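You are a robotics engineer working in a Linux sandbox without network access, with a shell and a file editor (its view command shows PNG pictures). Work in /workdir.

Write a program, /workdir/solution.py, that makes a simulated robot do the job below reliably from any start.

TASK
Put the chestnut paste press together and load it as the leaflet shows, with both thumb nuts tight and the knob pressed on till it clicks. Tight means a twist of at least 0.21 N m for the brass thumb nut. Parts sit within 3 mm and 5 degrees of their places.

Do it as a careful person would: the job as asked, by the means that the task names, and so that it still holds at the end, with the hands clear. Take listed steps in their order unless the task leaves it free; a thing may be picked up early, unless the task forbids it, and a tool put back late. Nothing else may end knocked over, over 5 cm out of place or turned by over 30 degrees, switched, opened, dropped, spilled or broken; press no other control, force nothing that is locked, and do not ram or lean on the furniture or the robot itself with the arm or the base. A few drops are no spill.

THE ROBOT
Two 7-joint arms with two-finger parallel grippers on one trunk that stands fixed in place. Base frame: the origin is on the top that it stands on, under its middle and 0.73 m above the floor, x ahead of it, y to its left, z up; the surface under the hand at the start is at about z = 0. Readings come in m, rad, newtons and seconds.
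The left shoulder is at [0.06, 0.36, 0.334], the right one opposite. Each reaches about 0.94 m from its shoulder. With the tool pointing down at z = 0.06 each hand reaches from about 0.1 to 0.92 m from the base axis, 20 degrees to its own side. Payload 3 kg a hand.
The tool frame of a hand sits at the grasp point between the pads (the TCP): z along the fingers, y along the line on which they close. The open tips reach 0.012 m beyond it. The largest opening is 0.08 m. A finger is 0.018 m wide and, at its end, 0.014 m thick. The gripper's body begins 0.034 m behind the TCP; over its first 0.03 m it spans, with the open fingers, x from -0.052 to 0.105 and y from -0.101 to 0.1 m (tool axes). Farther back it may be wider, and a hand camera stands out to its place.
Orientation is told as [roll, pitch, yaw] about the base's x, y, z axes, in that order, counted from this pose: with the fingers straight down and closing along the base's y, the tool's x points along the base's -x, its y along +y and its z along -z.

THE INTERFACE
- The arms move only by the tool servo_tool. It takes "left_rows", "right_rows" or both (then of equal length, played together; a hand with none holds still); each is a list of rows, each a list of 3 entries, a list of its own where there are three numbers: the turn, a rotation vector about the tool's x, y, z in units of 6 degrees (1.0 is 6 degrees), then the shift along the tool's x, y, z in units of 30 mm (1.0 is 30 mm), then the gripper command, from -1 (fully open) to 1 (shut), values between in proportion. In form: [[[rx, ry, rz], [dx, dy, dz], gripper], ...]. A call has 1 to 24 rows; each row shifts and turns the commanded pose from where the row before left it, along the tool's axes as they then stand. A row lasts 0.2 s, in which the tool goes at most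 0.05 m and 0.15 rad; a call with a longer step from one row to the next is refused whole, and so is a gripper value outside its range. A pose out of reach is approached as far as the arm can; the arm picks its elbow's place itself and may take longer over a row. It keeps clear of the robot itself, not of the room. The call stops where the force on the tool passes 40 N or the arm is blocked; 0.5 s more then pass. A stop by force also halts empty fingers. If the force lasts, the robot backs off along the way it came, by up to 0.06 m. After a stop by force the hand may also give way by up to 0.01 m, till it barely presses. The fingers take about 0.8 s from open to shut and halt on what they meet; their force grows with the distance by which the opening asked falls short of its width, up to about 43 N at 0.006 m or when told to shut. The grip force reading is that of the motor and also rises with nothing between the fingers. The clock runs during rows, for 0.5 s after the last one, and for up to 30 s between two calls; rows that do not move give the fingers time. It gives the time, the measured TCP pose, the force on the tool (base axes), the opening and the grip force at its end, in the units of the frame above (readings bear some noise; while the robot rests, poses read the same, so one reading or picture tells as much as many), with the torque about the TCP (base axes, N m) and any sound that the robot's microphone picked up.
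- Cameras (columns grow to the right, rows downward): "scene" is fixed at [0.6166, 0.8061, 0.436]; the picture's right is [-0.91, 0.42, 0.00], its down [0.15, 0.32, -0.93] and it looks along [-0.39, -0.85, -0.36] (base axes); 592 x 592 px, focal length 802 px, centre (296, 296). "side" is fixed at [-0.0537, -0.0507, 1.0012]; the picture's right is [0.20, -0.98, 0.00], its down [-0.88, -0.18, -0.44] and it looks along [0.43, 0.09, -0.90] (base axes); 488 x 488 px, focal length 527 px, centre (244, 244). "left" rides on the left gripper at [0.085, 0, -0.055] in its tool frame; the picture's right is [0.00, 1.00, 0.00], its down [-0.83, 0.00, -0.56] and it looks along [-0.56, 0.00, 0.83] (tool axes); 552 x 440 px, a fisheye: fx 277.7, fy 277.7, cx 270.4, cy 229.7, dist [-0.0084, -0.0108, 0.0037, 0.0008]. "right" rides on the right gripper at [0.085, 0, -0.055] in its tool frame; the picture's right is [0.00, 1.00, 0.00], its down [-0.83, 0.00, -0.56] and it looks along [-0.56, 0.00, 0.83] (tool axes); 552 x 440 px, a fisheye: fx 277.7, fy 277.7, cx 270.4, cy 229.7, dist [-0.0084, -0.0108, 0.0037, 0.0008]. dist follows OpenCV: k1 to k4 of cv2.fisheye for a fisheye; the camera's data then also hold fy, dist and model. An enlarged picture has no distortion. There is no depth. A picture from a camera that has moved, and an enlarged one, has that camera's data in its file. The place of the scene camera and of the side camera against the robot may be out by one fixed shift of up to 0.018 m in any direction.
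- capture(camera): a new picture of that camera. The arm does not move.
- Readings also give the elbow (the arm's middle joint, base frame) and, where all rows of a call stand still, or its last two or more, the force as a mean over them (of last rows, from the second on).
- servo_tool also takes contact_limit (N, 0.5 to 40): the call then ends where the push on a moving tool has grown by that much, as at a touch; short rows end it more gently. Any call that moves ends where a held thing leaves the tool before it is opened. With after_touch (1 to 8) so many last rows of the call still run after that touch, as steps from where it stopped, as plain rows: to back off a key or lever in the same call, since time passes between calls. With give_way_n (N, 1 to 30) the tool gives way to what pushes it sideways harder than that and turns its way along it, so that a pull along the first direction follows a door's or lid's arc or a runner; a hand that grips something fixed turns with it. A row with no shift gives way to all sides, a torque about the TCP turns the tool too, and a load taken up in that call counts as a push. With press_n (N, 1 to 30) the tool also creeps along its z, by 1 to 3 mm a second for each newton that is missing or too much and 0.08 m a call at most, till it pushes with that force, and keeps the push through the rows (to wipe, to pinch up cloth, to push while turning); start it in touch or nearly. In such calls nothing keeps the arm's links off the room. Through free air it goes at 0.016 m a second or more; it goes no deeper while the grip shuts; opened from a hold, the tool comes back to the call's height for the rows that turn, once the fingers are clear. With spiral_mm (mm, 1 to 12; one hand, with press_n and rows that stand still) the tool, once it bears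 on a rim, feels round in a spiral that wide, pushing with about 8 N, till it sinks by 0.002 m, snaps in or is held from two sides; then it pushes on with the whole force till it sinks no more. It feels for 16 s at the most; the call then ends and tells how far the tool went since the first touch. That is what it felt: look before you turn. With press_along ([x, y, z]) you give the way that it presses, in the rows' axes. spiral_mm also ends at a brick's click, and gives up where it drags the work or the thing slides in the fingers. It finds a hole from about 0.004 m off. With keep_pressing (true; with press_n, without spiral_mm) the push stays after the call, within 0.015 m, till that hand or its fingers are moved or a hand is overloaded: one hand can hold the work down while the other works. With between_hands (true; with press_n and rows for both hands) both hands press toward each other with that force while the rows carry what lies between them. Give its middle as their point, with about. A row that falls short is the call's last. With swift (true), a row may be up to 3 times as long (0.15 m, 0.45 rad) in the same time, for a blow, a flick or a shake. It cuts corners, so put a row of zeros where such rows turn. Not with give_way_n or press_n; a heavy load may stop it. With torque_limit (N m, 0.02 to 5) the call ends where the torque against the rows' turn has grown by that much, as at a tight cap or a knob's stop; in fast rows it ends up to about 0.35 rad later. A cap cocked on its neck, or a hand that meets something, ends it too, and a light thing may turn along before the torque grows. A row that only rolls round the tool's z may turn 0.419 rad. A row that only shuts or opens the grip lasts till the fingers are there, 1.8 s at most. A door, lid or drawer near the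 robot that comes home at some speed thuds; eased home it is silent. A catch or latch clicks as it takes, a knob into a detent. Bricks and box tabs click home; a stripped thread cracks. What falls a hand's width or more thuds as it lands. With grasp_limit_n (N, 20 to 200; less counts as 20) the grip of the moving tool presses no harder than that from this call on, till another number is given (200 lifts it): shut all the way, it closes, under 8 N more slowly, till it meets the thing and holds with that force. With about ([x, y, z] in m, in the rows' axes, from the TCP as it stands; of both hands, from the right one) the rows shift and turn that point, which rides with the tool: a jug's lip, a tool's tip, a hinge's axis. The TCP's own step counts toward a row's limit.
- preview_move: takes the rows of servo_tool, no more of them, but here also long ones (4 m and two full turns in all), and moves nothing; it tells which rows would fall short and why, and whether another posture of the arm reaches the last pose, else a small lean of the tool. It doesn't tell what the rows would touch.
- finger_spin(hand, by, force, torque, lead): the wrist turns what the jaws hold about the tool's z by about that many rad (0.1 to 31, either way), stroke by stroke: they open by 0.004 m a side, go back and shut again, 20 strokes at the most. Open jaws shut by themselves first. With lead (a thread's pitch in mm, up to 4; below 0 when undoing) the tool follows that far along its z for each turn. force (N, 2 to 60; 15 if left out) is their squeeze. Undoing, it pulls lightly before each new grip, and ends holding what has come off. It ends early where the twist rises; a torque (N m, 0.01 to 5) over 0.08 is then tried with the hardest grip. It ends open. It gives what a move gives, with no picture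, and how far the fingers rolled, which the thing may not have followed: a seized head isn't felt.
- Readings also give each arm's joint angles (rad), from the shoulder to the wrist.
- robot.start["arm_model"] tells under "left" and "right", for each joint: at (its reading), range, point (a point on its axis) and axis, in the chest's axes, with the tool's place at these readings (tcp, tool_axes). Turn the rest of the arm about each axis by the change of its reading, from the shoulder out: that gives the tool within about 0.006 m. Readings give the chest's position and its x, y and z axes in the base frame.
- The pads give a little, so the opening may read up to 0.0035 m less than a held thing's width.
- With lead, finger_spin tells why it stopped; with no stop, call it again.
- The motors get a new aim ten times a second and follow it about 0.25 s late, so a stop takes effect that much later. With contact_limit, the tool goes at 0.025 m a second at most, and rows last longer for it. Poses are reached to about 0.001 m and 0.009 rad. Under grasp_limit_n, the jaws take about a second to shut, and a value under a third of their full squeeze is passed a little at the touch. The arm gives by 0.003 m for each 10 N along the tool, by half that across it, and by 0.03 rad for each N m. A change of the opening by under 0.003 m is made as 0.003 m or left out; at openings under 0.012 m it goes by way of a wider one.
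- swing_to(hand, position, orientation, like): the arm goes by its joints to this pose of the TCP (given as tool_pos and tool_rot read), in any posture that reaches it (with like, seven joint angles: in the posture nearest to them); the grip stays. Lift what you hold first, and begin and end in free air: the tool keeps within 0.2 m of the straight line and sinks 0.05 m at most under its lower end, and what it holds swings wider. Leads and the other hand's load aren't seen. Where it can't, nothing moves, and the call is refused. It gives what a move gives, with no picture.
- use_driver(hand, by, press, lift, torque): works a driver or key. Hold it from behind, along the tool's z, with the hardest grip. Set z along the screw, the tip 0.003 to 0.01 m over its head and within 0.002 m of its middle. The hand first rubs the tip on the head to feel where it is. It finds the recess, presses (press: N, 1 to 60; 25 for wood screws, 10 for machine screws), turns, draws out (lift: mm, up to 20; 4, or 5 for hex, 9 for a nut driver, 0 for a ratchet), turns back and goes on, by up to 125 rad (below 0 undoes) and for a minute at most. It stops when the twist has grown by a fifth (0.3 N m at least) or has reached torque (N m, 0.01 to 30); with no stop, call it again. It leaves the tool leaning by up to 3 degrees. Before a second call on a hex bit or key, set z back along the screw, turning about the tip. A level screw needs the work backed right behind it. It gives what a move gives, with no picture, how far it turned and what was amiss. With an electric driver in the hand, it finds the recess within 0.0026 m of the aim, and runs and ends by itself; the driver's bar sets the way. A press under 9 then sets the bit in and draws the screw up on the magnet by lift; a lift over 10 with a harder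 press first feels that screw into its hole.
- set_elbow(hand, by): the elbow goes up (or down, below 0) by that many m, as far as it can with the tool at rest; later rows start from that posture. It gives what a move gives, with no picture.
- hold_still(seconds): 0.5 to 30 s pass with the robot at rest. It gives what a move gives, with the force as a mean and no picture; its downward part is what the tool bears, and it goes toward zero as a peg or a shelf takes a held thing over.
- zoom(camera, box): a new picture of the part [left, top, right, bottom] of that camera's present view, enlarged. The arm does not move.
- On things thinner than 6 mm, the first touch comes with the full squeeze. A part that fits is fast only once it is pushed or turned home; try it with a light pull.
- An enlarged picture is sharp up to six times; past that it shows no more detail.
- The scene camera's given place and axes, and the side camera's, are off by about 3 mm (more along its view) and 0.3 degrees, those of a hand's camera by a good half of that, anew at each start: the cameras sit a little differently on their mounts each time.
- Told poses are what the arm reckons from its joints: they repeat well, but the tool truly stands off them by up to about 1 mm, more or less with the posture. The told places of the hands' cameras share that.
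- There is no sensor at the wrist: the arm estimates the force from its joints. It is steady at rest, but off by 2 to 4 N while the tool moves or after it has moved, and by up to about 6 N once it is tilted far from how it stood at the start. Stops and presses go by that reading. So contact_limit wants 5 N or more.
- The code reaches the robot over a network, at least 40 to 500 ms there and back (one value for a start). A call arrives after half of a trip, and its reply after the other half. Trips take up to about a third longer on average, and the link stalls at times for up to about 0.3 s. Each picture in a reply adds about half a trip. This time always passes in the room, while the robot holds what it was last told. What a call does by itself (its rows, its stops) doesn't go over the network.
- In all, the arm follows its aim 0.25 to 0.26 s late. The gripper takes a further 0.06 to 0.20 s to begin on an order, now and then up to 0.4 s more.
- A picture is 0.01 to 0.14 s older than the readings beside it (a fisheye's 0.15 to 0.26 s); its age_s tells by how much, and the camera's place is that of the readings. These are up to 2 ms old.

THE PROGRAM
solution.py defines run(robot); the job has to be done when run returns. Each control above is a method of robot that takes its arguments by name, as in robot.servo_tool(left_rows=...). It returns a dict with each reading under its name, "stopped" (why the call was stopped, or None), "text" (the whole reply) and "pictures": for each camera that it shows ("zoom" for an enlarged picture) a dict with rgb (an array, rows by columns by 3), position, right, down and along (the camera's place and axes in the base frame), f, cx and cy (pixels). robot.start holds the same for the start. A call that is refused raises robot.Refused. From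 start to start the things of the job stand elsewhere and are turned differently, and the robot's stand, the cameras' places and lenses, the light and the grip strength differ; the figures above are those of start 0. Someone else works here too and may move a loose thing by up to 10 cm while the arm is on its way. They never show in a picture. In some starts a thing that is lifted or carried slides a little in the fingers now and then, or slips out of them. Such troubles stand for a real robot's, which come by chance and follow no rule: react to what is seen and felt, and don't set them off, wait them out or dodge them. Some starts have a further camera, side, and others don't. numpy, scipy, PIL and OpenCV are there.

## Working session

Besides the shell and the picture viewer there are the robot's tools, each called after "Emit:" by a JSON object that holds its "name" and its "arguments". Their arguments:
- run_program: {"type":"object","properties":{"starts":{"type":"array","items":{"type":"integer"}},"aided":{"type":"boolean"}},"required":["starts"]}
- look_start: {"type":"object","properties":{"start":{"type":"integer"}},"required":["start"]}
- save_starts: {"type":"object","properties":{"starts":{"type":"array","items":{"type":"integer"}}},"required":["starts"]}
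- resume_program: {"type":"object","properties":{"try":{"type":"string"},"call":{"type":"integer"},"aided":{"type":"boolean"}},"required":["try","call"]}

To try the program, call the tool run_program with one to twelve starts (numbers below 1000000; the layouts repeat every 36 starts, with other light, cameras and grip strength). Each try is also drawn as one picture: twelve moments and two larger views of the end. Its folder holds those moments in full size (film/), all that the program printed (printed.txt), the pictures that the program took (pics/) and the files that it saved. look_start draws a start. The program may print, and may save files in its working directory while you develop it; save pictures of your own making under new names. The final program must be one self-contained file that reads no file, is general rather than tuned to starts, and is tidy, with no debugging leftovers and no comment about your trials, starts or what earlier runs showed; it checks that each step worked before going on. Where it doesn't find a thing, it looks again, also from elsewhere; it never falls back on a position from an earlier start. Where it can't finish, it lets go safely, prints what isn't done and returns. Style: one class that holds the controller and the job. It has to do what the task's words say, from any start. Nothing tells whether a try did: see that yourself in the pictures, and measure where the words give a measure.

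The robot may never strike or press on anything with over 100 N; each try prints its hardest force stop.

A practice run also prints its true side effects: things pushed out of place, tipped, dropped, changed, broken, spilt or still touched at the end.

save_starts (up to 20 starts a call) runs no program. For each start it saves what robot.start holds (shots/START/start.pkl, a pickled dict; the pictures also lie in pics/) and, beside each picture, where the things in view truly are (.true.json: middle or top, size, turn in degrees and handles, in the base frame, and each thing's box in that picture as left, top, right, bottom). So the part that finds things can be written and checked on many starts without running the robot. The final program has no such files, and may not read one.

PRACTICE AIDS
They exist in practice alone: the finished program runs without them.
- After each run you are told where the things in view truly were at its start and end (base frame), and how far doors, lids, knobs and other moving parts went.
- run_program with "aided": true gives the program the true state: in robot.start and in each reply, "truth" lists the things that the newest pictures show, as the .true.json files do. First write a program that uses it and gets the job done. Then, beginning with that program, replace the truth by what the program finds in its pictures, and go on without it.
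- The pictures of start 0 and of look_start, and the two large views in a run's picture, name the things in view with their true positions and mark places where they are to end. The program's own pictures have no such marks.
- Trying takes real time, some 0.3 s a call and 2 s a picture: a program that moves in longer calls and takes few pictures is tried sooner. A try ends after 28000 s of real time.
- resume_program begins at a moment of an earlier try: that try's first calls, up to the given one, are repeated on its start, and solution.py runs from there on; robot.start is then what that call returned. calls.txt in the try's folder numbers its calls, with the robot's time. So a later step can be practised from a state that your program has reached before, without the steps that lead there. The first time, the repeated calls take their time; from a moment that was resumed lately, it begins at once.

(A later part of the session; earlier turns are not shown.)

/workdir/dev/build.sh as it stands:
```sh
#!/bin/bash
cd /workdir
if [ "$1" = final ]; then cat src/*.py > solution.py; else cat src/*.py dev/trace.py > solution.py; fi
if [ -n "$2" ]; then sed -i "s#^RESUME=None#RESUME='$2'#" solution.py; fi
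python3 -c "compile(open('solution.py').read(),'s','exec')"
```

```bash
cd /workdir && cat src/a_geom.py src/b_kin.py src/c_parts.py src/d_room.py
```

```text
"""Assembles and loads the chestnut paste press, in the order of its leaflet.

Lengths are in millimetres and angles in radians; a pose is a 4 x 4 matrix in the base frame.
"""
from functools import lru_cache
from heapq import heappop, heappush
from itertools import product
from types import SimpleNamespace as Record

import cv2
import numpy as np
from scipy.spatial.transform import Rotation

DEG = np.pi / 180


# ----------------------------------------------------------------------------------------------
# Poses
# ----------------------------------------------------------------------------------------------

def spin(axis, angle):
    """Rotation matrices about the x (0), y (1) or z (2) axis."""
    angle = np.asarray(angle, float)
    out = np.zeros(angle.shape + (3, 3))
    i, j = (axis + 1) % 3, (axis + 2) % 3
    out[..., axis, axis] = 1
    out[..., i, i] = out[..., j, j] = np.cos(angle)
    out[..., j, i] = np.sin(angle)
    out[..., i, j] = -np.sin(angle)
    return out


def frame(position=(0, 0, 0), rotation=np.eye(3)):
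    out = np.eye(4)
    out[:3, :3], out[:3, 3] = rotation, position
    return out


def upright(position, yaw=0.0):
    return frame(position, spin(2, yaw))


def shifted(pose, shift):
    return frame(pose[:3, 3] + shift, pose[:3, :3])


def raised(pose, height):
    return shifted(pose, (0, 0, height))


def apply(pose, points):
    return np.asarray(points) @ pose[:3, :3].T + pose[:3, 3]


def inverse(pose):
    return np.linalg.inv(pose)


def yaw_of(pose):
    return np.arctan2(pose[1, 0] - pose[0, 1], pose[0, 0] + pose[1, 1])


def lean_of(pose):
    return np.arccos(np.clip(pose[2, 2], -1, 1))


def turn_between(start, goal):
    """The rotation vector from one pose to another, in the first one's axes."""
    return Rotation.from_matrix(start[:3, :3].T @ goal[:3, :3]).as_rotvec()


def turned(vector):
    return Rotation.from_rotvec(vector).as_matrix()


def norm(vectors):
    return np.linalg.norm(vectors, axis=-1)


def unit(vectors):
    return vectors / (norm(vectors)[..., None] + 1e-12)


def circle(radius, z=0, x=0, y=0, count=24):
    angles = (np.arange(count) + 0.5) * 2 * np.pi / count
    return np.c_[x + radius * np.cos(angles), y + radius * np.sin(angles), np.full(count, z)]


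FINGERS_DOWN = np.diag([-1.0, 1.0, -1.0])


def tool_axes(yaw, tilt=0.0):
    """The tool turned about the vertical and tilted about the line on which its jaws close."""
    return spin(2, yaw) @ spin(1, tilt) @ FINGERS_DOWN


# ----------------------------------------------------------------------------------------------
# The robot's arms and hands
# ----------------------------------------------------------------------------------------------

SIDES = {"left": -1, "right": 1}
OTHER = {"left": "right", "right": "left"}
JOINT_LOW = np.array([-2.862, -1.728, -2.862, 0.105, -2.862, -0.576, -3.648])
JOINT_HIGH = np.array([2.862, 1.728, 2.862, 3.037, 2.862, 3.124, 2.077])
UPPER_ARM, FOREARM, HAND_LINK = np.array([[82.5, 0, 316], [-82.5, 0, 384], [-88, 0, 207]])
PARKED = np.array([-1.5, -0.3, 0, 2.45, 0, 1.14, 0])
POLE = np.array([(-15, 0, 100), (-135, 0, 700)])
FINGER_TIP = 12

# The hand without its fingers, as boxes in the tool frame: (x from, to, y from, to, z from, to).
HAND_BOXES = [(-22, 22, -101, 101, -50, -33), (-31, 31, -101, 101, -105, -50),
              (-52, -27, -16, 16, -86, -44), (66, 105, -14, 14, -74, -35),
              (25, 85, -13, 13, -102, -60), (-44, 44, -22, 22, -190, -103),
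              (-35, 35, -92, 50, -190, -103)]


def shoulder(hand):
    return np.array([60.0, -360.0 * SIDES[hand], 334.0])


def forward(hand, joints):
    """The tool's pose and the places of the elbow and the wrist."""
    side = SIDES[hand]
    upper = spin(2, side * joints[0]) @ spin(1, joints[1]) @ spin(2, side * joints[2])
    lower = upper @ spin(1, joints[3])
    last = lower @ spin(2, side * joints[4]) @ spin(1, joints[5])
    elbow = shoulder(hand) + upper @ UPPER_ARM
    wrist = elbow + lower @ FOREARM
    return frame(wrist + last @ HAND_LINK, last @ spin(2, side * joints[6])), elbow, wrist


def postures(hand, pose):
    """All joint angles that reach a pose, for a fine sweep of the last joint."""
    side = SIDES[hand]
    q7 = np.linspace(JOINT_LOW[6], JOINT_HIGH[6], 500)
    last = pose[:3, :3] @ spin(2, -side * q7)
    reach = pose[:3, 3] - last @ HAND_LINK - shoulder(hand)
    local = np.einsum("nij,ni->nj", last, reach)
    a, b = norm(UPPER_ARM), norm(FOREARM)
    crook = np.arctan2(UPPER_ARM[0], UPPER_ARM[2]) - np.arctan2(FOREARM[0], FOREARM[2])
    with np.errstate(invalid="ignore"):
        q4 = np.arccos((norm(reach) ** 2 - a * a - b * b) / (2 * a * b)) + crook
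        span = spin(1, -q4) @ UPPER_ARM + FOREARM
        spread = np.arccos(span[:, 2] / np.hypot(local[:, 0], local[:, 2]))
    found = []
    for q6 in np.arctan2(-local[:, 0], local[:, 2]) + np.array([spread, -spread]):
        fifth = last @ spin(1, -q6)
        seen = np.einsum("nij,ni->nj", fifth, reach) * span[:, :1]
        q5 = -np.arctan2(seen[:, 1], seen[:, 0])
        upper = fifth @ spin(2, -q5) @ spin(1, -q4)
        for k in (1, -1):
            found.append(np.c_[side * np.arctan2(k * upper[:, 1, 2], k * upper[:, 0, 2]),
                               k * np.arccos(np.clip(upper[:, 2, 2], -1, 1)),
                               side * np.arctan2(k * upper[:, 2, 1], -k * upper[:, 2, 0]), q4,
                               side * q5, (q6 - JOINT_LOW[5]) % (2 * np.pi) + JOINT_LOW[5], q7])
    found = np.vstack(found)
    return found[((found > JOINT_LOW + 0.03) & (found < JOINT_HIGH - 0.03)).all(1)]


def easiest_posture(hand, pose, near=None):
    """The least strained joint angles for a pose, and their strain (infinite if there are none)."""
    found = postures(hand, pose)
    found = found[(abs(found[:, 2]) < 1.2) & (abs(found[:, 4]) < 1.6) & (found[:, 3] > 0.65)]
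    if near is not None:
        found = found[abs(found - near).max(1) < 1.2]
    if not len(found):
        return None, np.inf
    room = np.minimum(found - JOINT_LOW, JOINT_HIGH - found)
    strain = (3 * np.exp(-room / 0.15).sum(1) + 2 * found[:, 2] ** 2 + 0.5 * found[:, 4] ** 2
              + 3 * np.exp((0.65 - found[:, 3]) / 0.15))
    return found[strain.argmin()], strain.min()


def box_skin(box, spacing=6):
    """Points on the surface of a box."""
    ticks = [np.linspace(low, high, int((high - low) / spacing) + 2)
             for low, high in zip(box[::2], box[1::2])]
    grid = np.stack(np.meshgrid(*ticks), -1).reshape(-1, 3)
    return grid[((grid == box[::2]) | (grid == box[1::2])).any(1)]


def finger_boxes(opening):
    gap = opening / 2
    one = [(-9, 9, gap, gap + 14, -6, FINGER_TIP), (-11, 11, gap + 2, gap + 20, -16, -6),
           (-11, 11, gap + 2, gap + 26, -34, -16)]
    return one + [(x0, x1, -y1, -y0, z0, z1) for x0, x1, y0, y1, z0, z1 in one]


HAND_SKIN = np.vstack([box_skin(box) for box in HAND_BOXES])


def hand_skin(opening):
    return np.vstack([HAND_SKIN] + [box_skin(box, 4) for box in finger_boxes(opening)])


# ----------------------------------------------------------------------------------------------
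# The parts of the press
# ----------------------------------------------------------------------------------------------

POST = 62
POST_TOP = 178


def line_edge(start, end):
    """An edge is a row of points, each followed by the direction in which the edge runs there."""
    start, way = np.array(start, float), np.subtract(end, start)
    count = int(norm(way) / 1.5) + 1
    return np.c_[start + np.outer(np.arange(count) + 0.5, way / count), np.tile(unit(way), (count, 1))]


def rim_edge(x, radius, z):
    points = circle(radius, count=int(3 * radius) + 10)
    return np.c_[points + (x, 0, z), np.cross((0, 0, 1), unit(points))]


def slab_edges(a, b, corner, top):
    edges = []
    for z in (0, top):
        for side in (-1, 1):
            edges.append(line_edge((corner - a, side * b, z), (a - corner, side * b, z)))
            edges.append(line_edge((side * a, corner - b, z), (side * a, b - corner, z)))
    return edges


def tubes_of(x, outline):
    """A turned body as a stack of tubes: x, inner and outer radius, underside and top."""
    corners = np.array(outline, float)
    (r0, z0), (r1, z1) = corners.T, np.roll(corners, 1, 0).T
    levels = np.unique(np.r_[z0, *(np.arange(min(a, b), max(a, b), 2.5)
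                                   for a, b in zip(z0[r0 != r1], z1[r0 != r1]))])
    tubes = []
    for low, high in zip(levels, levels[1:]):
        z = (low + high) / 2
        cut = (z0 < z) != (z1 < z)
        radii = r0[cut] + (r1 - r0)[cut] * (z - z0[cut]) / (z1 - z0)[cut]
        tubes.append((x, radii.min(), radii.max(), low, high))
    return tubes


def shape(*lathes, slab=None, holes=()):
    """Turned bodies (x, outline as (radius, z) corners) and a slab with round holes (x, radius).

    A slab is (half length, half width, corner radius, thickness).
    """
    rims = [(x, r, z) for x, outline in lathes for r, z in outline if r]
    rims += [(x, r, z) for x, r in holes for z in (0, slab[3])]
    return Record(lathes=lathes, slab=slab, holes=holes,
                  creases=np.vstack([rim_edge(*rim) for rim in rims] + (slab_edges(*slab) if slab else [])),
                  tubes=np.array([tube for lathe in lathes for tube in tubes_of(*lathe)]).reshape(-1, 5),
                  height=max(z for _, _, z in rims) if slab else max(z for _, z in lathes[0][1]),
                  radius=np.hypot(*slab[:2]) if slab else max(r for _, r, _ in rims))


def turned_part(*outline):
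    return shape((0, outline))


POST_OUTLINE = ((0, 18), (7.9, 18), (7.9, 62), (3.95, 62), (3.95, 176.8), (2.8, 178), (0, 178))
SHAPES = {
    "base": shape((-POST, POST_OUTLINE), (POST, POST_OUTLINE),
                  (0, ((23.8, 18), (27.3, 18), (27.3, 23.5), (23.8, 23.5))), slab=(94.9, 54.8, 12, 18)),
    "cup": turned_part((0, 0), (20.7, 0), (27.1, 21), (25.6, 21), (0, 3)),
    "shelf": shape(slab=(77.9, 27.95, 0, 8), holes=((-POST, 4.9), (0, 18.6), (POST, 4.9))),
    "die": turned_part((0, 0), (17.5, 0), (17.5, 8.5), (27.1, 8.5), (27.1, 15.5), (26.5, 16), (19.6, 16),
                       (19.6, 26.6), (18.4, 30), (0, 30)),
    "ring": turned_part((20.85, 0), (26.5, 0), (26.95, 0.5), (26.95, 6.5), (26.5, 7), (20.85, 7),
                        (20.05, 6.2), (20.05, 0.8)),
    "barrel": turned_part((20.35, 0), (24.7, 0), (24.7, 50), (20.35, 50)),
    "paste": turned_part((0, 0), (17.1, 0), (18.4, 1.3), (18.4, 34), (17.4, 35), (0, 35)),
    "piston": turned_part((0, 0), (19.1, 0), (19.5, 0.7), (19.5, 11.3), (18.7, 12.2), (6.05, 12.2),
                          (6.05, 75.1), (4, 75.1), (4, 84), (3, 85), (0, 85)),
    "sleeve": turned_part((4.6, 0), (8.5, 0), (9, 0.5), (9, 81.5), (8.5, 82), (5.45, 82), (4.6, 81.15)),
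    "bar": shape(slab=(77.9, 16.9, 0, 10), holes=((-POST, 4.8), (0, 10.6), (POST, 4.8))),
    "bush": turned_part((6.6, 0), (9.65, 0), (9.65, 10.3), (15, 10.3), (15, 17.5), (14.5, 18), (7.25, 18),
                        (6.6, 17.35)),
    "nut": turned_part((4.3, 0), (7.9, 0), (7.9, 4.4), (13.95, 4.4), (13.95, 13.5), (13.45, 14), (5.15, 14),
                       (4.3, 13.2)),
    "knob": turned_part((0, 0), (12.9, 0), (12.9, 11.6), (19, 11.6), (19, 19), (17.7, 21.5), (0, 25)),
}

# The edges of the robot's own wide open pads, by which each hand camera is set right.
PAD_LINES = [((8.95, 42.5, 9.9), (8.8, 53.2, 10.3)), ((8.6, 49.5, 9.5), (8.9, 49.4, -3.4)),
             ((8.8, 54.2, 9.1), (9, 54.25, -3.4)), ((7.5, 48, -5.45), (-6.7, 48, -5.4)),
             ((-8.3, 47.2, -5.3), (-8.9, 42.4, -4.8))]
SHAPES["pads"] = Record(lathes=(), tubes=(), slab=None, creases=np.vstack(
    [line_edge(*np.multiply(line, (1, side, 1))) for line in PAD_LINES for side in (1, -1)]))


def leaflet_step(kind, seat, gates, width, tip, at=0, spots=((0, 0),), short=0):
    """One step of the leaflet.

    The part ends with its underside at the height seat, at the distance at along the line of the
    posts. On the way down it has to pass the gates, each a part that guides it and the height at
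    which they meet. It is gripped across width at one of the spots, with the finger tips tip above
    its underside, and is let go short of its seat where the hand cannot follow it all the way.
    """
    return Record(kind=kind, seat=seat, gates=gates, width=width, tip=tip, at=at, spots=spots,
                  short=short)


ON_POSTS = [("base", POST_TOP)]
LEAFLET = [
    leaflet_step("cup", 18, [("base", 23.5)], 54, 10),
    leaflet_step("shelf", 62, ON_POSTS, 11.7, 1.5, spots=((0, -22.15), (0, 22.15))),
    leaflet_step("die", 62, [("shelf", 70)], 39, 19),
    leaflet_step("ring", 78, [("die", 92)], 7, 2.5, spots=((0, -23.2), (0, 23.2)), short=12.5),
    leaflet_step("barrel", 85, [("die", 92)], 49.2, 33),
    leaflet_step("paste", 92, [("barrel", 135)], 36.8, 25, short=20),
    leaflet_step("piston", 127, [("barrel", 135)], 12, 57, short=1),
    leaflet_step("sleeve", 70, ON_POSTS, 18, 71, at=-POST),
    leaflet_step("sleeve", 70, ON_POSTS, 18, 71, at=POST),
    leaflet_step("bar", 152, [("base", 212), *ON_POSTS], 34, 2, spots=((-42, 0), (42, 0))),
    leaflet_step("bush", 152, [("piston", 212), ("piston", 202), ("bar", 162)], 30, 12.5, short=5),
    leaflet_step("nut", 162, ON_POSTS, 28, 8, at=-POST, short=6),
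    leaflet_step("nut", 162, ON_POSTS, 28, 8, at=POST, short=6),
    leaflet_step("knob", 203, [("piston", 212)], 38, 10, short=2),
]


def bounds(body, margin):
    """Points around a body."""
    form = SHAPES[body.kind]
    if form.slab:
        a, b = np.add(form.slab[:2], margin)
        outline = box_skin((-a, a, -b, b, 0, 0), 15)
    else:
        outline = circle(form.radius + margin, count=12)
    return apply(body.pose, np.vstack([outline, outline + (0, 0, form.height)]))


def alike(kind, pose):
    """The poses that a part's symmetry makes the same."""
    return [pose @ upright((0, 0, 0), yaw * DEG) for yaw in range(0, 360, 180 if SHAPES[kind].slab else 10)]


# ----------------------------------------------------------------------------------------------
# The room as a map of heights
# ----------------------------------------------------------------------------------------------

CELL = 2
MAP_CORNER = np.array([-300, -1000])
MAP_SIZE = (650, 1000)
MARGINS = (0, 2, 4, 6, 10, 14, 20, 30)
ROBOT_FRONT = 200
TALLEST = 280
LEAFLET_SLOPE = 1.65
CELLS = np.moveaxis(np.indices(MAP_SIZE + (1,)), 0, -1)[:, :, 0] * CELL + (*(MAP_CORNER + CELL / 2), 0)


def cell_middles(z):
    return CELLS + (0, 0, z)


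def grown(mask, margin):
    return cv2.distanceTransform((~mask).astype(np.uint8), cv2.DIST_L2, 5) * CELL <= margin


def cell_of(points):
    index = ((points[..., :2] - MAP_CORNER) // CELL).astype(int)
    return np.clip(index[..., 0], 0, MAP_SIZE[0] - 1), np.clip(index[..., 1], 0, MAP_SIZE[1] - 1)


def stamp(heights, outline, top):
    """Raises the map to top within the convex hull of some points."""
    corners = np.round(((outline[:, :2] - MAP_CORNER) / CELL - 0.5)[:, ::-1] * 16).astype(np.int32)
    patch = cv2.fillConvexPoly(np.zeros(MAP_SIZE, np.uint8), cv2.convexHull(corners), 1, shift=4)
    np.maximum(heights, top, out=heights, where=patch > 0)


def stamp_part(heights, kind, pose):
    form = SHAPES[kind]
    if form.slab:
        a, b, _, top = form.slab
        corners = apply(pose, [(x, y, top) for x in (-a, a) for y in (-b, b)])
        stamp(heights, corners, corners[:, 2].max())
    for x, outline in form.lathes:
        for radius, z in outline:
            rim = apply(pose, circle(radius, z, x))
            stamp(heights, rim, rim[:, 2].max())


@lru_cache(None)
def robot_heights():
    """The robot's feet and the leaning pole between them, with the room that they are to be left."""
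    heights = np.zeros(MAP_SIZE, np.float32)
    stamp(heights, circle(62), 62)
    stamp(heights, np.array([(x, y) for x in (-100, 73) for y in (-33, 33)]), 115)
    for x, _, z in np.linspace(*POLE, 25):
        stamp(heights, np.vstack([circle(34, 0, x), circle(34, 0, -200)]), z + 25)
    for hand in SIDES:
        x, y, _ = shoulder(hand)
        stamp(heights, np.vstack([circle(90, 0, x, y), circle(100, 0, x - 70, y)]), 140)
        stamp(heights, circle(90, 0, x, y), 400)
    return heights


def stamp_idle_arm(heights, hand, angle):
    """The shoulder housing and the upper arm of an arm that waits with its first joint at an angle."""
    x, y, _ = shoulder(hand)
    dx, dy, _ = spin(2, SIDES[hand] * angle) @ (0, 62, 0)
    stamp(heights, np.vstack([circle(82, 0, x + dx, y + dy), circle(82, 0, x - dx, y - dy)]), 420)
    stamp(heights, circle(90, 0, x, y), 700)


def widened(heights, margin):
    return cv2.dilate(heights, cv2.getStructuringElement(cv2.MORPH_ELLIPSE, (2 * (margin // CELL) + 1,) * 2))


def maps_of(heights):
    """The map grown sideways: by each of the margins for the hand, and by the forearm's radius."""
    hand = [np.maximum(heights, robot_heights())]
    for more in np.diff(MARGINS):
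        hand.append(widened(hand[-1], more))
    return Record(hand=np.array(hand), arm=widened(widened(heights, 24), 24))


def clearance(maps, points):
    """The widest of the margins that the points keep from everything; -1 if they touch."""
    i, j = cell_of(points)
    kept = int((maps.hand[:, i, j] < points[:, 2]).all(1).sum())
    return MARGINS[kept - 1] if kept else -1
```

```bash
cd /workdir && cat src/e_vision.py src/f_find.py src/g_plan.py
```

```text
# ----------------------------------------------------------------------------------------------
# Pictures
# ----------------------------------------------------------------------------------------------

def told_eye(picture):
    """The camera's pose as the robot tells it."""
    axes = Rotation.from_matrix(np.c_[picture["right"], picture["down"], picture["along"]])
    return frame(1000 * np.array(picture["position"]), axes.as_matrix())


def lens_of(picture):
    return Record(focus=np.array([picture["f"], picture.get("fy", picture["f"])]),
                  centre=np.array([picture["cx"], picture["cy"]]) - 0.5,
                  bends=picture.get("dist"), size=np.array(picture["rgb"].shape[1::-1]))


def through(lens, points):
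    """The pixels at which points, given in the camera's axes, appear."""
    flat, depth = points[..., :2], np.maximum(points[..., 2:], 1)
    if lens.bends is None:
        return flat / depth * lens.focus.astype(points.dtype) + lens.centre.astype(points.dtype)
    angle = np.arctan2(norm(flat)[..., None], depth)
    bent = angle * np.polyval([*lens.bends[::-1], 1], angle ** 2)
    return unit(flat) * bent * lens.focus + lens.centre


def project(view, points):
    return through(view.lens, apply(inverse(view.eye), points))


def sample(image, pixels):
    """An image at any array of pixels; zero outside it."""
    flat = pixels.astype(np.float32).reshape(-1, 2)
    table = np.pad(flat, ((0, 1000 - len(flat) % 1000), (0, 0))).reshape(-1, 1000, 2)
    found = cv2.remap(image, table, None, cv2.INTER_LINEAR).reshape(-1, *image.shape[2:])
    return found[:len(flat)].reshape(pixels.shape[:-1] + image.shape[2:])


def view_of(picture, tool, mount):
    """A picture of a hand camera, with what is worked out from it once."""
    rgb = cv2.GaussianBlur(picture["rgb"].astype(np.float32), (0, 0), 0.8)
    slope = (cv2.Sobel(rgb, -1, 1, 0) + 1j * cv2.Sobel(rgb, -1, 0, 1)) / 8
    power = (abs(slope) ** 2).sum(2)
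    grain = np.sqrt(np.percentile(power[power > 0], 35))
    grain_lines = -(slope ** 2).sum(2) / (power + (3 * grain + 1) ** 2)
    view = Record(rgb=rgb, tints=tints_of(rgb), grain=grain, lines=np.dstack([grain_lines.real, grain_lines.imag]),
                  fields={}, matches={}, lens=lens_of(picture), tool=tool, eye=tool @ mount,
                  open=np.zeros(rgb.shape[:2], np.uint8))
    view.open[3:-3, 3:-3] = 1
    return view


def tints_of(rgb):
    """Brightness, greenness and warmth of each pixel, against those of the green table."""
    red, green, blue = np.log(cv2.GaussianBlur(rgb, (0, 0), 1) + 10).transpose(2, 0, 1)
    tints = np.dstack([green, green - (red + blue) / 2, red - blue])
    greenish = tints[(tints[..., 1] > 0.045) & (tints[..., 1] < 0.13) & (tints[..., 2] < 0.4)]
    return tints - (np.median(greenish, 0) if len(greenish) > 3000 else np.float32([5, 0.08, 0.05]))


def mask_hand(view, opening):
    for box in finger_boxes(opening) + [(-31, 31, y, y + 40, -50, -33) for y in range(-100, 100, 40)]:
        corners = project(view, apply(view.tool, box_skin(box, 15)))
        cv2.fillConvexPoly(view.open, cv2.convexHull(np.clip(corners, -3000, 3000).astype(np.int32)), 0)


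def in_sight(view, points):
    """Whether points lie in the picture and not behind the hand."""
    return sample(view.open, project(view, points)) > 0


# ----------------------------------------------------------------------------------------------
# Fitting the parts' edges to pictures
# ----------------------------------------------------------------------------------------------

def outline_edges(form, eye):
    """The lines along which turned bodies curve out of an eye's sight."""
    edges = []
    for x, outline in form.lathes:
        bearing, distance = np.arctan2(eye[1], eye[0] - x), np.hypot(eye[1], eye[0] - x)
        for (r0, z0), (r1, z1) in zip(outline, outline[1:] + outline[:1]):
            if abs(z1 - z0) > 3 and r0 and r1:
                level = r0 + (r1 - r0) * (eye[2] - z0) / (z1 - z0)
                if abs(level) < distance:
                    for angle in bearing + np.array([1, -1]) * np.arccos(level / distance):
                        c, s = np.cos(angle), np.sin(angle)
                        edges.append(line_edge((x + r0 * c, r0 * s, z0), (x + r1 * c, r1 * s, z1)))
    return edges


def hidden_by(body, points, eye, skin=0.25):
    """Whether a body lies between points and the eye."""
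    form = SHAPES[body.kind]
    local = inverse(body.pose)
    start = apply(local, points)
    way = apply(local, eye) - start + 1e-9
    hidden = np.zeros(len(points), bool)
    if form.slab:
        a, b, _, top = form.slab
        cuts = (np.array([[(-a, -b, 0)], [(a, b, top)]]) + [[[skin]], [[-skin]]] - start) / way
        enter, leave = np.maximum(cuts.min(0).max(1), 0), np.minimum(cuts.max(0).min(1), 1)
        ends = start[:, :2] + np.array([enter, leave])[..., None] * way[:, :2]
        hidden = enter < leave
        for x, radius in form.holes:
            hidden &= norm(ends - (x, 0)).max(0) > radius + skin
    if body.kind != "barrel":
        for x, inner, outer, low, high in form.tubes:
            flat = start[:, :2] - (x, 0)
            cuts = np.clip((np.array([[low + skin], [high - skin]]) - start[:, 2]) / way[:, 2], 0, 1)
            nearest = np.clip(-(flat * way[:, :2]).sum(1) / (way[:, :2] ** 2).sum(1), cuts.min(0), cuts.max(0))
            radii = norm(flat + np.array([nearest, *cuts])[..., None] * way[:, :2])
            hidden |= ((cuts[0] != cuts[1]) & (radii[0] < outer - skin)
                       & (radii[1:].max(0) > (inner + skin if inner else -1)))
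    return hidden


def carried(pose, edges):
    return np.c_[apply(pose, edges[:, :3]), edges[:, 3:] @ pose[:3, :3].T]


def edges_seen(body, eye, others=()):
    """The edges of a body that nothing hides from an eye."""
    form = SHAPES[body.kind]
    edges = carried(body.pose, np.vstack([form.creases] + outline_edges(form, apply(inverse(body.pose), eye))))
    for other in [body] + [other for other in others if other is not body]:
        edges = edges[~hidden_by(other, edges[:, :3], eye)]
    return edges


def edges_shown(view, body, others=()):
    edges = edges_seen(body, view.eye[:3, 3], others)
    return edges[in_sight(view, edges[:, :3])]


def line_field(view, blur):
    """The direction of the picture's lines, blurred by some pixels, and where they are in sight."""
    blur = max(round(blur, 1), 0.3)
    if blur not in view.fields:
        field = np.dstack([cv2.GaussianBlur(view.lines, (0, 0), blur), np.ones_like(view.open)])
        view.fields = {blur: (field * view.open[..., None]).astype(np.float32)}
    return view.fields[blur]


def agreement(view, edges, shifts, blur):
    """For each shift of some edges: how many of their points lie on like lines, and are in sight."""
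    local = inverse(view.eye)
    points = apply(local, edges[:, :3]).astype(np.float32)
    moves = (shifts @ local[:3, :3].T).astype(np.float32)
    middle = points + moves.mean(0)
    runs = through(view.lens, middle + edges[:, 3:] @ local[:3, :3].T) - through(view.lens, middle)
    runs = (unit(runs) @ (1, 1j)) ** 2
    field = line_field(view, blur * view.lens.focus[0] / norm(middle.mean(0)))
    sums = []
    for some in np.array_split(moves, len(moves) // 4000 + 1):
        found = sample(field, through(view.lens, points + some[:, None]))
        sums.append(np.c_[found[..., 0] @ runs.real + found[..., 1] @ runs.imag, found[..., 2].sum(1)])
    return np.vstack(sums).T


def offsets_to_picture(view, edges, reach):
    """For each edge point: the way across the edge, how far the picture's edge lies along that way
    (looking about reach far) and how distinct it is."""
    points, runs = edges[:, :3], edges[:, 3:]
    rays = points - view.eye[:3, 3]
    across = unit(np.cross(rays, runs))
    pixel = (norm(rays) / view.lens.focus[0])[:, None]
    width = max(reach / np.median(pixel), 1)
    steps = np.arange(-round(3 * width) - 1, round(3 * width) + 1.1, 0.5)
    paths = points[:, None] + (steps * pixel)[..., None] * across[:, None]
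    shades = sum(sample(view.rgb, project(view, paths + (k * pixel * runs)[:, None])) for k in (-2, 0, 2)) / 3
    slope = norm(shades[:, 3:] - shades[:, :-3]) / 1.5
    before, here, after = slope[:, :-2], slope[:, 1:-1], slope[:, 2:]
    places = steps[1:-4] + 0.75 + 0.25 * (before - after) / np.minimum(before - 2 * here + after, -1e-6)
    strength = ((here >= before) & (here > after)) * here ** 2 / (here ** 2 + (3 * view.grain + 1) ** 2)
    rank = strength * (1 + 0.15 * np.log1p(here)) * np.exp(-0.5 * (places / width) ** 2)
    best = np.arange(len(points)), rank.argmax(1)
    found = np.clip(places[best], steps[0], steps[-1])
    return across, found * pixel[:, 0], strength[best] / (1 + (found / width) ** 2) ** 2


def group(bodies, spread):
    """Bodies that move as one. Spread is how far they may be off, in the first one's axes:
    along x, y and z, and about them in degrees."""
    return Record(bodies=bodies, spread=np.multiply(spread, (1, 1, 1, DEG, DEG, DEG)) + 1e-6, moved=np.zeros(6))


def move_group(members, motion):
    pivot = members.bodies[0].pose
    change = pivot @ frame(motion[:3], turned(motion[3:])) @ inverse(pivot)
    for body in members.bodies:
        body.pose = change @ body.pose
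    members.moved += motion


def fit(views, groups, others=(), reaches=(1.2, 0.9, 0.6, 0.45, 0.3, 0.25, 0.2, 0.2)):
    """Moves groups of bodies until their edges lie on those in the pictures."""
    bodies = list({id(body): body for members in groups for body in members.bodies}.values())
    spread = np.concatenate([members.spread for members in groups])
    shown = [(view, body, carried(inverse(body.pose), edges_shown(view, body, [*bodies, *others])))
             for view in views for body in bodies]
    for reach in reaches:
        rows = [np.diag(1 / spread)]
        wanted = [-np.concatenate([members.moved for members in groups]) / spread]
        for view, body, own_edges in shown:
            if not len(own_edges):
                continue
            edges = carried(body.pose, own_edges)
            across, offset, trust = offsets_to_picture(view, edges, reach)
            weight = np.sqrt(trust) / (0.5 + reach)
            effects = []
            for members in groups:
                pivot = members.bodies[0].pose
                arm, way = apply(inverse(pivot), edges[:, :3]), across @ pivot[:3, :3]
                effects.append(np.c_[way, np.cross(arm, way)] * any(body is b for b in members.bodies))
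            rows.append(np.hstack(effects) * weight[:, None])
            wanted.append(offset * weight)
        motions = np.linalg.lstsq(np.vstack(rows) * spread, np.concatenate(wanted), rcond=None)[0] * spread
        for members, motion in zip(groups, motions.reshape(-1, 6)):
            move_group(members, motion)


def best_shift(views, bodies, shifts, others=(), blur=0.3):
    """The one of some shifts that lays bodies best on the pictures."""
    scores = np.zeros(len(shifts))
    for view in views:
        edges = np.vstack([edges_shown(view, body, [*bodies, *others]) for body in bodies])
        if len(edges):
            scores += agreement(view, edges[::len(edges) // 400 + 1], shifts, blur)[0]
    return shifts[scores.argmax()]


def support(view, bodies, others=()):
    """The share of some bodies' edges that a picture bears out."""
    edges = np.vstack([edges_shown(view, body, [*bodies, *others]) for body in bodies])
    return agreement(view, edges, np.zeros((1, 3)), 0)[0, 0] / (len(edges) + 20) if len(edges) else 0


def lattice(reach, spacing):
    """Points around the origin, as far as reach along x, y and z."""
    ticks = [np.arange(-(far // spacing), far // spacing + 1) * spacing for far in reach]
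    return np.stack(np.meshgrid(*ticks, indexing="ij"), -1).reshape(-1, 3)


def mount_error(view):
    """How far the wide open pads appear from where they are, in the tool's axes."""
    pads = Record(kind="pads", pose=view.tool)
    shifts = lattice((9, 5, 9), 0.6) @ view.tool[:3, :3].T
    pads.pose = shifted(pads.pose, best_shift([view], [pads], shifts))
    fit([view], [group([pads], (2, 2, 2, 0, 0, 0))], reaches=(0.6, 0.4, 0.3, 0.3, 0.3))
    return apply(inverse(view.tool), pads.pose[:3, 3])
# ----------------------------------------------------------------------------------------------
# Finding parts and obstacles
# ----------------------------------------------------------------------------------------------

def looks(probe, brightness, greenness, warmth, holder=0, shiny=False, usual=0.65):
    """The ranges of a part's tints on a circle (radius, z) on top of it, and the height of the
    holder on which it may wait. A shiny part may also be white with glare."""
    return Record(probe=circle(*probe, count=9), rests=sorted({0, holder}), shiny=shiny, usual=usual,
                  ranges=np.array([brightness, greenness, warmth]).T)


PALE = (-0.3, 1), (-0.1, -0.04), (-0.1, 0.2)
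WOOD = (-1.2, 0), (-0.21, -0.11), (0.2, 0.8)
BRASS = (-1, 1), (0.02, 0.13), (0.3, 0.85)
LOOKS = {
    "base": looks((40, 18), *PALE),
    "cup": looks((12, 2.4), (-1, 1), (-0.12, -0.04), (-0.1, 0.12)),
    "shelf": looks((23, 8), *WOOD, holder=15),
    "die": looks((23, 16), *BRASS, shiny=True),
    "ring": looks((23.5, 7), (-1.2, 0), (-0.45, -0.27), (0.6, 1.2)),
    "barrel": looks((22, 50), (-0.6, 0.6), (-0.05, 0.02), (-0.1, 0.08), usual=0.4),
    "paste": looks((10, 35), (-0.8, 0.3), (-0.07, 0), (0.45, 0.85), holder=4),
    "piston": looks((13, 12), *PALE),
    "sleeve": looks((6.8, 82), *PALE, holder=12),
    "bar": looks((14, 10), *WOOD, holder=15),
    "bush": looks((11, 18), *PALE),
    "nut": looks((9.5, 14), *BRASS, shiny=True),
    "knob": looks((10, 23), (-1.8, -0.35), (-0.12, -0.06), (-0.08, 0.12)),
}


def tint_match(view, kind, probes):
    """How well the colour on some circles of points suits a kind of part, from 0 to 1."""
    if kind not in view.matches:
        off = (view.tints - np.clip(view.tints, *LOOKS[kind].ranges)) * np.float32([4, 40, 10])
        glare = (view.rgb[..., 0] > 235) * np.float32(0.8 * LOOKS[kind].shiny)
        view.matches = {kind: np.maximum(np.exp(-(off ** 2).sum(2)), glare)}
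    return sample(view.matches[kind], project(view, probes)).mean(-1)


def likeness(views, body, others=()):
    """How well edges and colour in the pictures bear a body out, from 0 to 1."""
    total, count, tints = 0, 0, []
    for view in views:
        edges = edges_shown(view, body, others)
        if len(edges):
            total += agreement(view, edges, np.zeros((1, 3)), 0)[0, 0]
            count += len(edges)
            probe = apply(body.pose, LOOKS[body.kind].probe)
            probe = probe[in_sight(view, probe)]
            tints += [tint_match(view, body.kind, probe)] if len(probe) > 2 else []
    if not tints:
        return 0
    return total / (count + 0.03 * len(SHAPES[body.kind].creases)) * np.sqrt((max(tints) + np.mean(tints)) / 2)


def rough_places(views, kind, places, spacing, count):
    """The likeliest of some places for a standing part, as poses."""
    probe = LOOKS[kind].probe
    seen = [in_sight(view, places + probe.mean(0)) for view in views]
    tints = np.zeros(len(places))
    for view, part in zip(views, seen):
        tints[part] = np.maximum(tints[part], tint_match(view, kind, places[part, None] + probe))
    yaws = np.arange(0, 180, 5) * DEG if SHAPES[kind].slab else [0]
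    sums = np.zeros((len(yaws), 2, len(places)))
    patches = places[:, 0] // 120 * 100 + places[:, 1] // 120
    for view, part in zip(views, seen):
        part = part & (tints > 0.45)
        for patch in np.unique(patches[part]):
            some = np.flatnonzero(part & (patches == patch))
            middle = places[some].mean(0)
            for yaw, total in zip(yaws, sums):
                edges = edges_seen(Record(kind=kind, pose=upright(middle, yaw)), view.eye[:3, 3])
                edges = edges[np.linspace(0, len(edges) - 1, 120).astype(int)]
                total[:, some] += agreement(view, edges, places[some] - middle, spacing / 2)
    scores = np.sqrt(tints) * sums[:, 0] / (sums[:, 1] + 20)
    best, poses = scores.max(0), []
    while len(poses) < count and best.max(initial=0) > 0.02:
        at = best.argmax()
        poses.append(upright(places[at], yaws[scores[:, at].argmax()]))
        best[norm(places[:, :2] - places[at, :2]) < 12] = 0
    return poses


def find(views, kind, allowed, count=4):
    """The parts of a kind that may stand on the allowed cells of the map."""
    stride = 2 if SHAPES[kind].slab else 1
    found = []
    for z in LOOKS[kind].rests:
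        places = cell_middles(z)[::stride, ::stride][allowed[::stride, ::stride]]
        for pose in rough_places(views, kind, places, stride * CELL, count):
            body = Record(kind=kind, pose=pose)
            fit(views, [group([body], (3, 3, 2, 0, 0, 3 if SHAPES[kind].slab else 0))], reaches=(2, 2, 1.5, 1, 1))
            body.likeness = likeness(views, body)
            found.append(body)
    return found


def table_mask(view):
    _, greenness, warmth = view.tints.transpose(2, 0, 1)
    mask = (abs(greenness) < 0.035) & (abs(warmth) < 0.22) & (view.rgb.max(2) < 220) & (view.open > 0)
    return cv2.morphologyEx(mask.astype(np.uint8), cv2.MORPH_OPEN, np.ones((5, 5), np.uint8))


def carved_heights(views):
    """How high things may be at most: where a picture shows the table, all in front of it is free."""
    heights = np.full(MAP_SIZE, TALLEST, np.float32)
    masks = [table_mask(view) for view in views]
    for z in (0, 8, 16, 25, 35, 50, 65, 80, 100, 125, 150, 180, 220):
        for view, mask in zip(views, masks):
            unknown = heights == TALLEST
            heights[unknown] = np.where(sample(mask, project(view, cell_middles(z)[unknown])), z, TALLEST)
    return heights


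def room_of(views):
    """The bare table, the walls beyond it, the leaflets that lean back on it and all lesser things."""
    heights = carved_heights(views)
    x, y, _ = cell_middles(0).transpose(2, 0, 1)
    bare = heights == 0
    ahead = (x > ROBOT_FRONT) & ~bare
    leaning = ahead & cv2.morphologyEx((~bare).astype(np.uint8), cv2.MORPH_OPEN, np.ones((85, 85))).astype(bool)
    leaning = grown(leaning, 12) & ahead
    foot = np.maximum.accumulate(np.where(leaning, -np.inf, x), 0)
    heights[leaning] = np.minimum(heights, 12 + LEAFLET_SLOPE * (x - foot))[leaning]
    heights[~ahead] = 0
    walls = (x > x[bare.sum(1) > 40].max() - 5) | (y < y[:, bare.sum(0) > 15].min() + 5)
    heights[walls & (y > MAP_CORNER[1] + 20)] = 2000
    return Record(heights=heights, bare=bare, leaning=leaning, lesser=ahead & ~leaning & ~walls,
                  within=grown(bare, 90) & ~leaning & ~walls & (robot_heights() == 0))


def mask_leaflets(view, room):
    some = room.leaning & grown(room.bare, 170) & (room.heights < TALLEST + 1)
    points = cell_middles(0)[some] + np.outer(room.heights[some], (0, 0, 1))
    pixels = np.round(project(view, points)).astype(int)
    pixels = pixels[((pixels >= 0) & (pixels < view.lens.size)).all(1)]
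    cover = np.zeros_like(view.open)
    cover[pixels[:, 1], pixels[:, 0]] = 1
    view.open[cv2.morphologyEx(cover, cv2.MORPH_CLOSE, np.ones((15, 15))) > 0] = 0
    view.fields = {}


def footprint(body, margin):
    heights = np.zeros(MAP_SIZE, np.float32)
    stamp_part(heights, body.kind, raised(body.pose, 1))
    return grown(heights > 0, margin)


def take_out(room, part):
    """Takes a part out of the room's map and lowers what it rests on to the height of a holder."""
    own = footprint(part, 6)
    if part.pose[2, 3] > 2 or part.kind == "paste":
        _, labels = cv2.connectedComponents(room.lesser.astype(np.uint8))
        holder = room.lesser & np.isin(labels, labels[own]) & footprint(part, 60)
        room.heights[holder] = np.minimum(room.heights[holder], 14)
    else:
        room.bare |= own
    room.heights[own & (room.heights <= TALLEST)] = 0


# ----------------------------------------------------------------------------------------------
# Planning
# ----------------------------------------------------------------------------------------------

TILTS = np.array([0, 12, -12, 24, -24, 36, -36, 48]) * DEG
TILT_COST = 12
RELAY_COST = 7
WAYPOINTS = [(-0.5, 2.5), (-0.05, 2.05)]


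def grasp_of(step, spot, tilt):
    """The tool's pose in the frame of the part that it holds."""
    axes = tool_axes(0, tilt)
    height = step.tip + 6 * np.cos(tilt) + 9 * abs(np.sin(tilt))
    return frame((*spot, height) - (FINGER_TIP - 6) * axes[:, 2], axes)


def waiting_angle(hand, poses):
    """The angle at which an arm waits so that its shoulder housing is out of the way of some poses."""
    x, y = min((pose[:2, 3] - shoulder(hand)[:2] for pose in poses), key=norm)
    away = np.arctan2(SIDES[hand] * y, x) - np.pi
    return PARKED[0] if np.hypot(x, y) > 340 else round(float(np.clip(away, -2.8, -1.3)), 1)


def arm_room(maps, hand, joints):
    """How much room forearm and wrist leave to the pole; none if they touch it or anything else."""
    pose, elbow, wrist = forward(hand, joints)
    points = np.vstack([np.linspace(elbow, wrist, 9), apply(pose, [(0, 0, -207)])])
    if (maps.arm[cell_of(points)] > points[:, 2] - 62).any():
        return 0
    from_pole = norm(np.cross(points - POLE[0], unit(POLE[1] - POLE[0])))
    return max((from_pole - np.r_[np.full(8, 94), 84, 84]).min(), 0)


def descent_to(maps, hand, tool, skin, crest):
    """The postures in which an arm goes straight down to a pose from the height crest, and their
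    cost; None if it can't."""
    room = clearance(maps, apply(tool, skin))
    if room < 2:
        return None
    line, worst = [None], 0
    for rise in np.linspace(0, max(crest - tool[2, 3], 30), 4):
        joints, strain = easiest_posture(hand, raised(tool, rise), line[-1])
        spare = joints is not None and arm_room(maps, hand, joints)
        if not spare:
            return None
        line.append(joints)
        worst = max(worst, strain + 6 * np.exp(-spare / 12))
    return Record(hand=hand, tool=tool, low=line[1], high=line[-1], cost=worst + 20 / room)


def free_roll(maps, hand, joints, skin):
    """The range of the last joint, about its present angle, in which the hand touches nothing."""
    pose, ends = forward(hand, joints)[0], []
    for way in (-0.1, 0.1):
        roll = 0
        while (JOINT_LOW[6] + 0.45 < joints[6] + roll + way < JOINT_HIGH[6] - 0.45 and clearance(
                maps, apply(pose @ upright((0, 0, 0), SIDES[hand] * (roll + way)), skin)) >= 4):
            roll += way
        ends.append(joints[6] + roll)
    return ends


def swing_room(maps, hand, start, goal, skin):
    """The clearance of a swing between two postures; -1 if it strays too far from a straight line."""
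    line = np.linspace(start, goal, 5 + int(abs(goal - start).max() / 0.08))
    poses = [forward(hand, joints)[0] for joints in line]
    path = np.array([pose[:3, 3] for pose in poses])
    if (norm(path - np.linspace(path[0], path[-1], len(path))).max() > 150
            or path[:, 2].min() < min(path[0, 2], path[-1, 2]) - 30
            or not all(arm_room(maps, hand, joints) for joints in line[1:-1:2])):
        return -1
    return min(clearance(maps, apply(pose, skin)) for pose in poses)


def route(maps, hand, start, goal, skin):
    """The shortest chain of swings to a posture that keeps clear of the room."""
    stops = [start, goal] + [np.array([q1, q2, 0, q4, 0, np.pi - q2 - q4, q7])
                                for q1 in np.arange(-1.6, 1.3, 0.4) for q2, q4 in WAYPOINTS
                                for q7 in np.linspace(start[6], goal[6], 3)]
    ends = min(clearance(maps, apply(forward(hand, joints)[0], skin)) for joints in (start, goal))
    for needed in (min(ends, 30), min(ends, 10)):
        queue, reached = [(0, 0, [0])], set()
        while queue:
            _, length, chain = heappop(queue)
            here = chain[-1]
            if here in reached or (here and swing_room(maps, hand, stops[chain[-2]], stops[here], skin) < max(needed, 0)):
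                continue
            if here == 1:
                return [stops[index] for index in chain[1:]]
            reached.add(here)
            for index, joints in enumerate(stops):
                longer = length + 1 + norm(joints - stops[here])
                if index not in reached:
                    heappush(queue, (longer + norm(goal - joints) + (index != 1), longer, chain + [index]))
    raise RuntimeError("there is no clear way for the arm")


def free_places(kind, taken):
    """Poses in which a part can stand on the table, well clear of the cells that are taken."""
    crowded = grown(taken, 12)
    places = lattice((150, 480, 0), 30) + (390, 0, 0)
    poses = [upright(place, yaw * DEG) for place in places[norm((places - (400, 0, 0)) * (1.5, 1, 0)).argsort()]
             for yaw in (range(0, 180, 30) if SHAPES[kind].slab else [0])]
    a, b = SHAPES[kind].slab[:2] if SHAPES[kind].slab else [SHAPES[kind].radius + 10] * 2
    cover = box_skin((-a, a, -b, b, 0, 0), 8)
    return [pose for pose in poses if not crowded[cell_of(apply(pose, cover))].any()]
```

```bash
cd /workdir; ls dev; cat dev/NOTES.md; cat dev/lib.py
```

```text
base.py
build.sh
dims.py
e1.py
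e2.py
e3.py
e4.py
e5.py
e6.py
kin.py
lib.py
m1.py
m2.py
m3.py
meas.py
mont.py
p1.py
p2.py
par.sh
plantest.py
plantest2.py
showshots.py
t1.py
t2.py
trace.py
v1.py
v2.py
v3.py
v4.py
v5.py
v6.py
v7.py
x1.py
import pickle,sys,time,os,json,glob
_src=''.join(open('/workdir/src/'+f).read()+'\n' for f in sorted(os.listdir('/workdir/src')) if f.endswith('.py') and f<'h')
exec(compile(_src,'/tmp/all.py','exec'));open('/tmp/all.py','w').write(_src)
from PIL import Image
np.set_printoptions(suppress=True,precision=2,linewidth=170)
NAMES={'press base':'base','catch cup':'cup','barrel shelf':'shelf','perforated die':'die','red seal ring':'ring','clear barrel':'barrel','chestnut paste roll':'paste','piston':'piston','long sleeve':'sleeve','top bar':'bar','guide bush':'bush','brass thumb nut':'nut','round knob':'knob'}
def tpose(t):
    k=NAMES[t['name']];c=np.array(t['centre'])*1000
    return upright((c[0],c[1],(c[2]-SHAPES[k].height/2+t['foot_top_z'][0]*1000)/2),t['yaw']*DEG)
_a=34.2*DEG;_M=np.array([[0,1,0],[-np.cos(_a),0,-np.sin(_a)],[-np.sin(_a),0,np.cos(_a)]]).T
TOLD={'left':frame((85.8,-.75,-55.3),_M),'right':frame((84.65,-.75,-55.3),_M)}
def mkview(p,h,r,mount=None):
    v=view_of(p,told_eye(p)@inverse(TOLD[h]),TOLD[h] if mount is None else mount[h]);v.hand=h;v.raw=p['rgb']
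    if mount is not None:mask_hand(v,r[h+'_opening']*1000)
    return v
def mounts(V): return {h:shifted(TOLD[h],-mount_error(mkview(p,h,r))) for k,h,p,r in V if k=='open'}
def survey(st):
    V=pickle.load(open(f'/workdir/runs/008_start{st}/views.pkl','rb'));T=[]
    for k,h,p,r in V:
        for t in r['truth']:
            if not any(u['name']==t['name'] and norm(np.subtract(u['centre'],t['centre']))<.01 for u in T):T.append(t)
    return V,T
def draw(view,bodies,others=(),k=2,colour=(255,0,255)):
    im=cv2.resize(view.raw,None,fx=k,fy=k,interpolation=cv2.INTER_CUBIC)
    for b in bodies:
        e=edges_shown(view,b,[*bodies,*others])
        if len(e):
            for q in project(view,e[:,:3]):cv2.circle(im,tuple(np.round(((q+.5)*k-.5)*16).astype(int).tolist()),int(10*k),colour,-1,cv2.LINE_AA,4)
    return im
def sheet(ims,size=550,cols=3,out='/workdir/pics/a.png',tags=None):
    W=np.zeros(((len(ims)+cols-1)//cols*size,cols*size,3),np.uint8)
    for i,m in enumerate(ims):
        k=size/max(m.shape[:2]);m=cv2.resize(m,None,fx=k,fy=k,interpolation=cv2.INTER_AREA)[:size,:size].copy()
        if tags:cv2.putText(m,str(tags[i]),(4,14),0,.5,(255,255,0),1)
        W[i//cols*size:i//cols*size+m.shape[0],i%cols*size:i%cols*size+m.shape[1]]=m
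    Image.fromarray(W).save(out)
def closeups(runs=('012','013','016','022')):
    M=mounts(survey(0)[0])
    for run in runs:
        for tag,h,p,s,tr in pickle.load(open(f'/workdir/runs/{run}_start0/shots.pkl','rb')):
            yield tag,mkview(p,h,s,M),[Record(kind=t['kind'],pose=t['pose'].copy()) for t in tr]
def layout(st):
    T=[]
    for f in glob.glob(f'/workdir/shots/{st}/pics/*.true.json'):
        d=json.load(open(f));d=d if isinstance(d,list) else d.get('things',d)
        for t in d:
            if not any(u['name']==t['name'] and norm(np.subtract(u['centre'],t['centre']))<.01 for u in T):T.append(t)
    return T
```

```bash
cd /workdir && dev/build.sh && wc -l solution.py
```

```text
1610 solution.py
```

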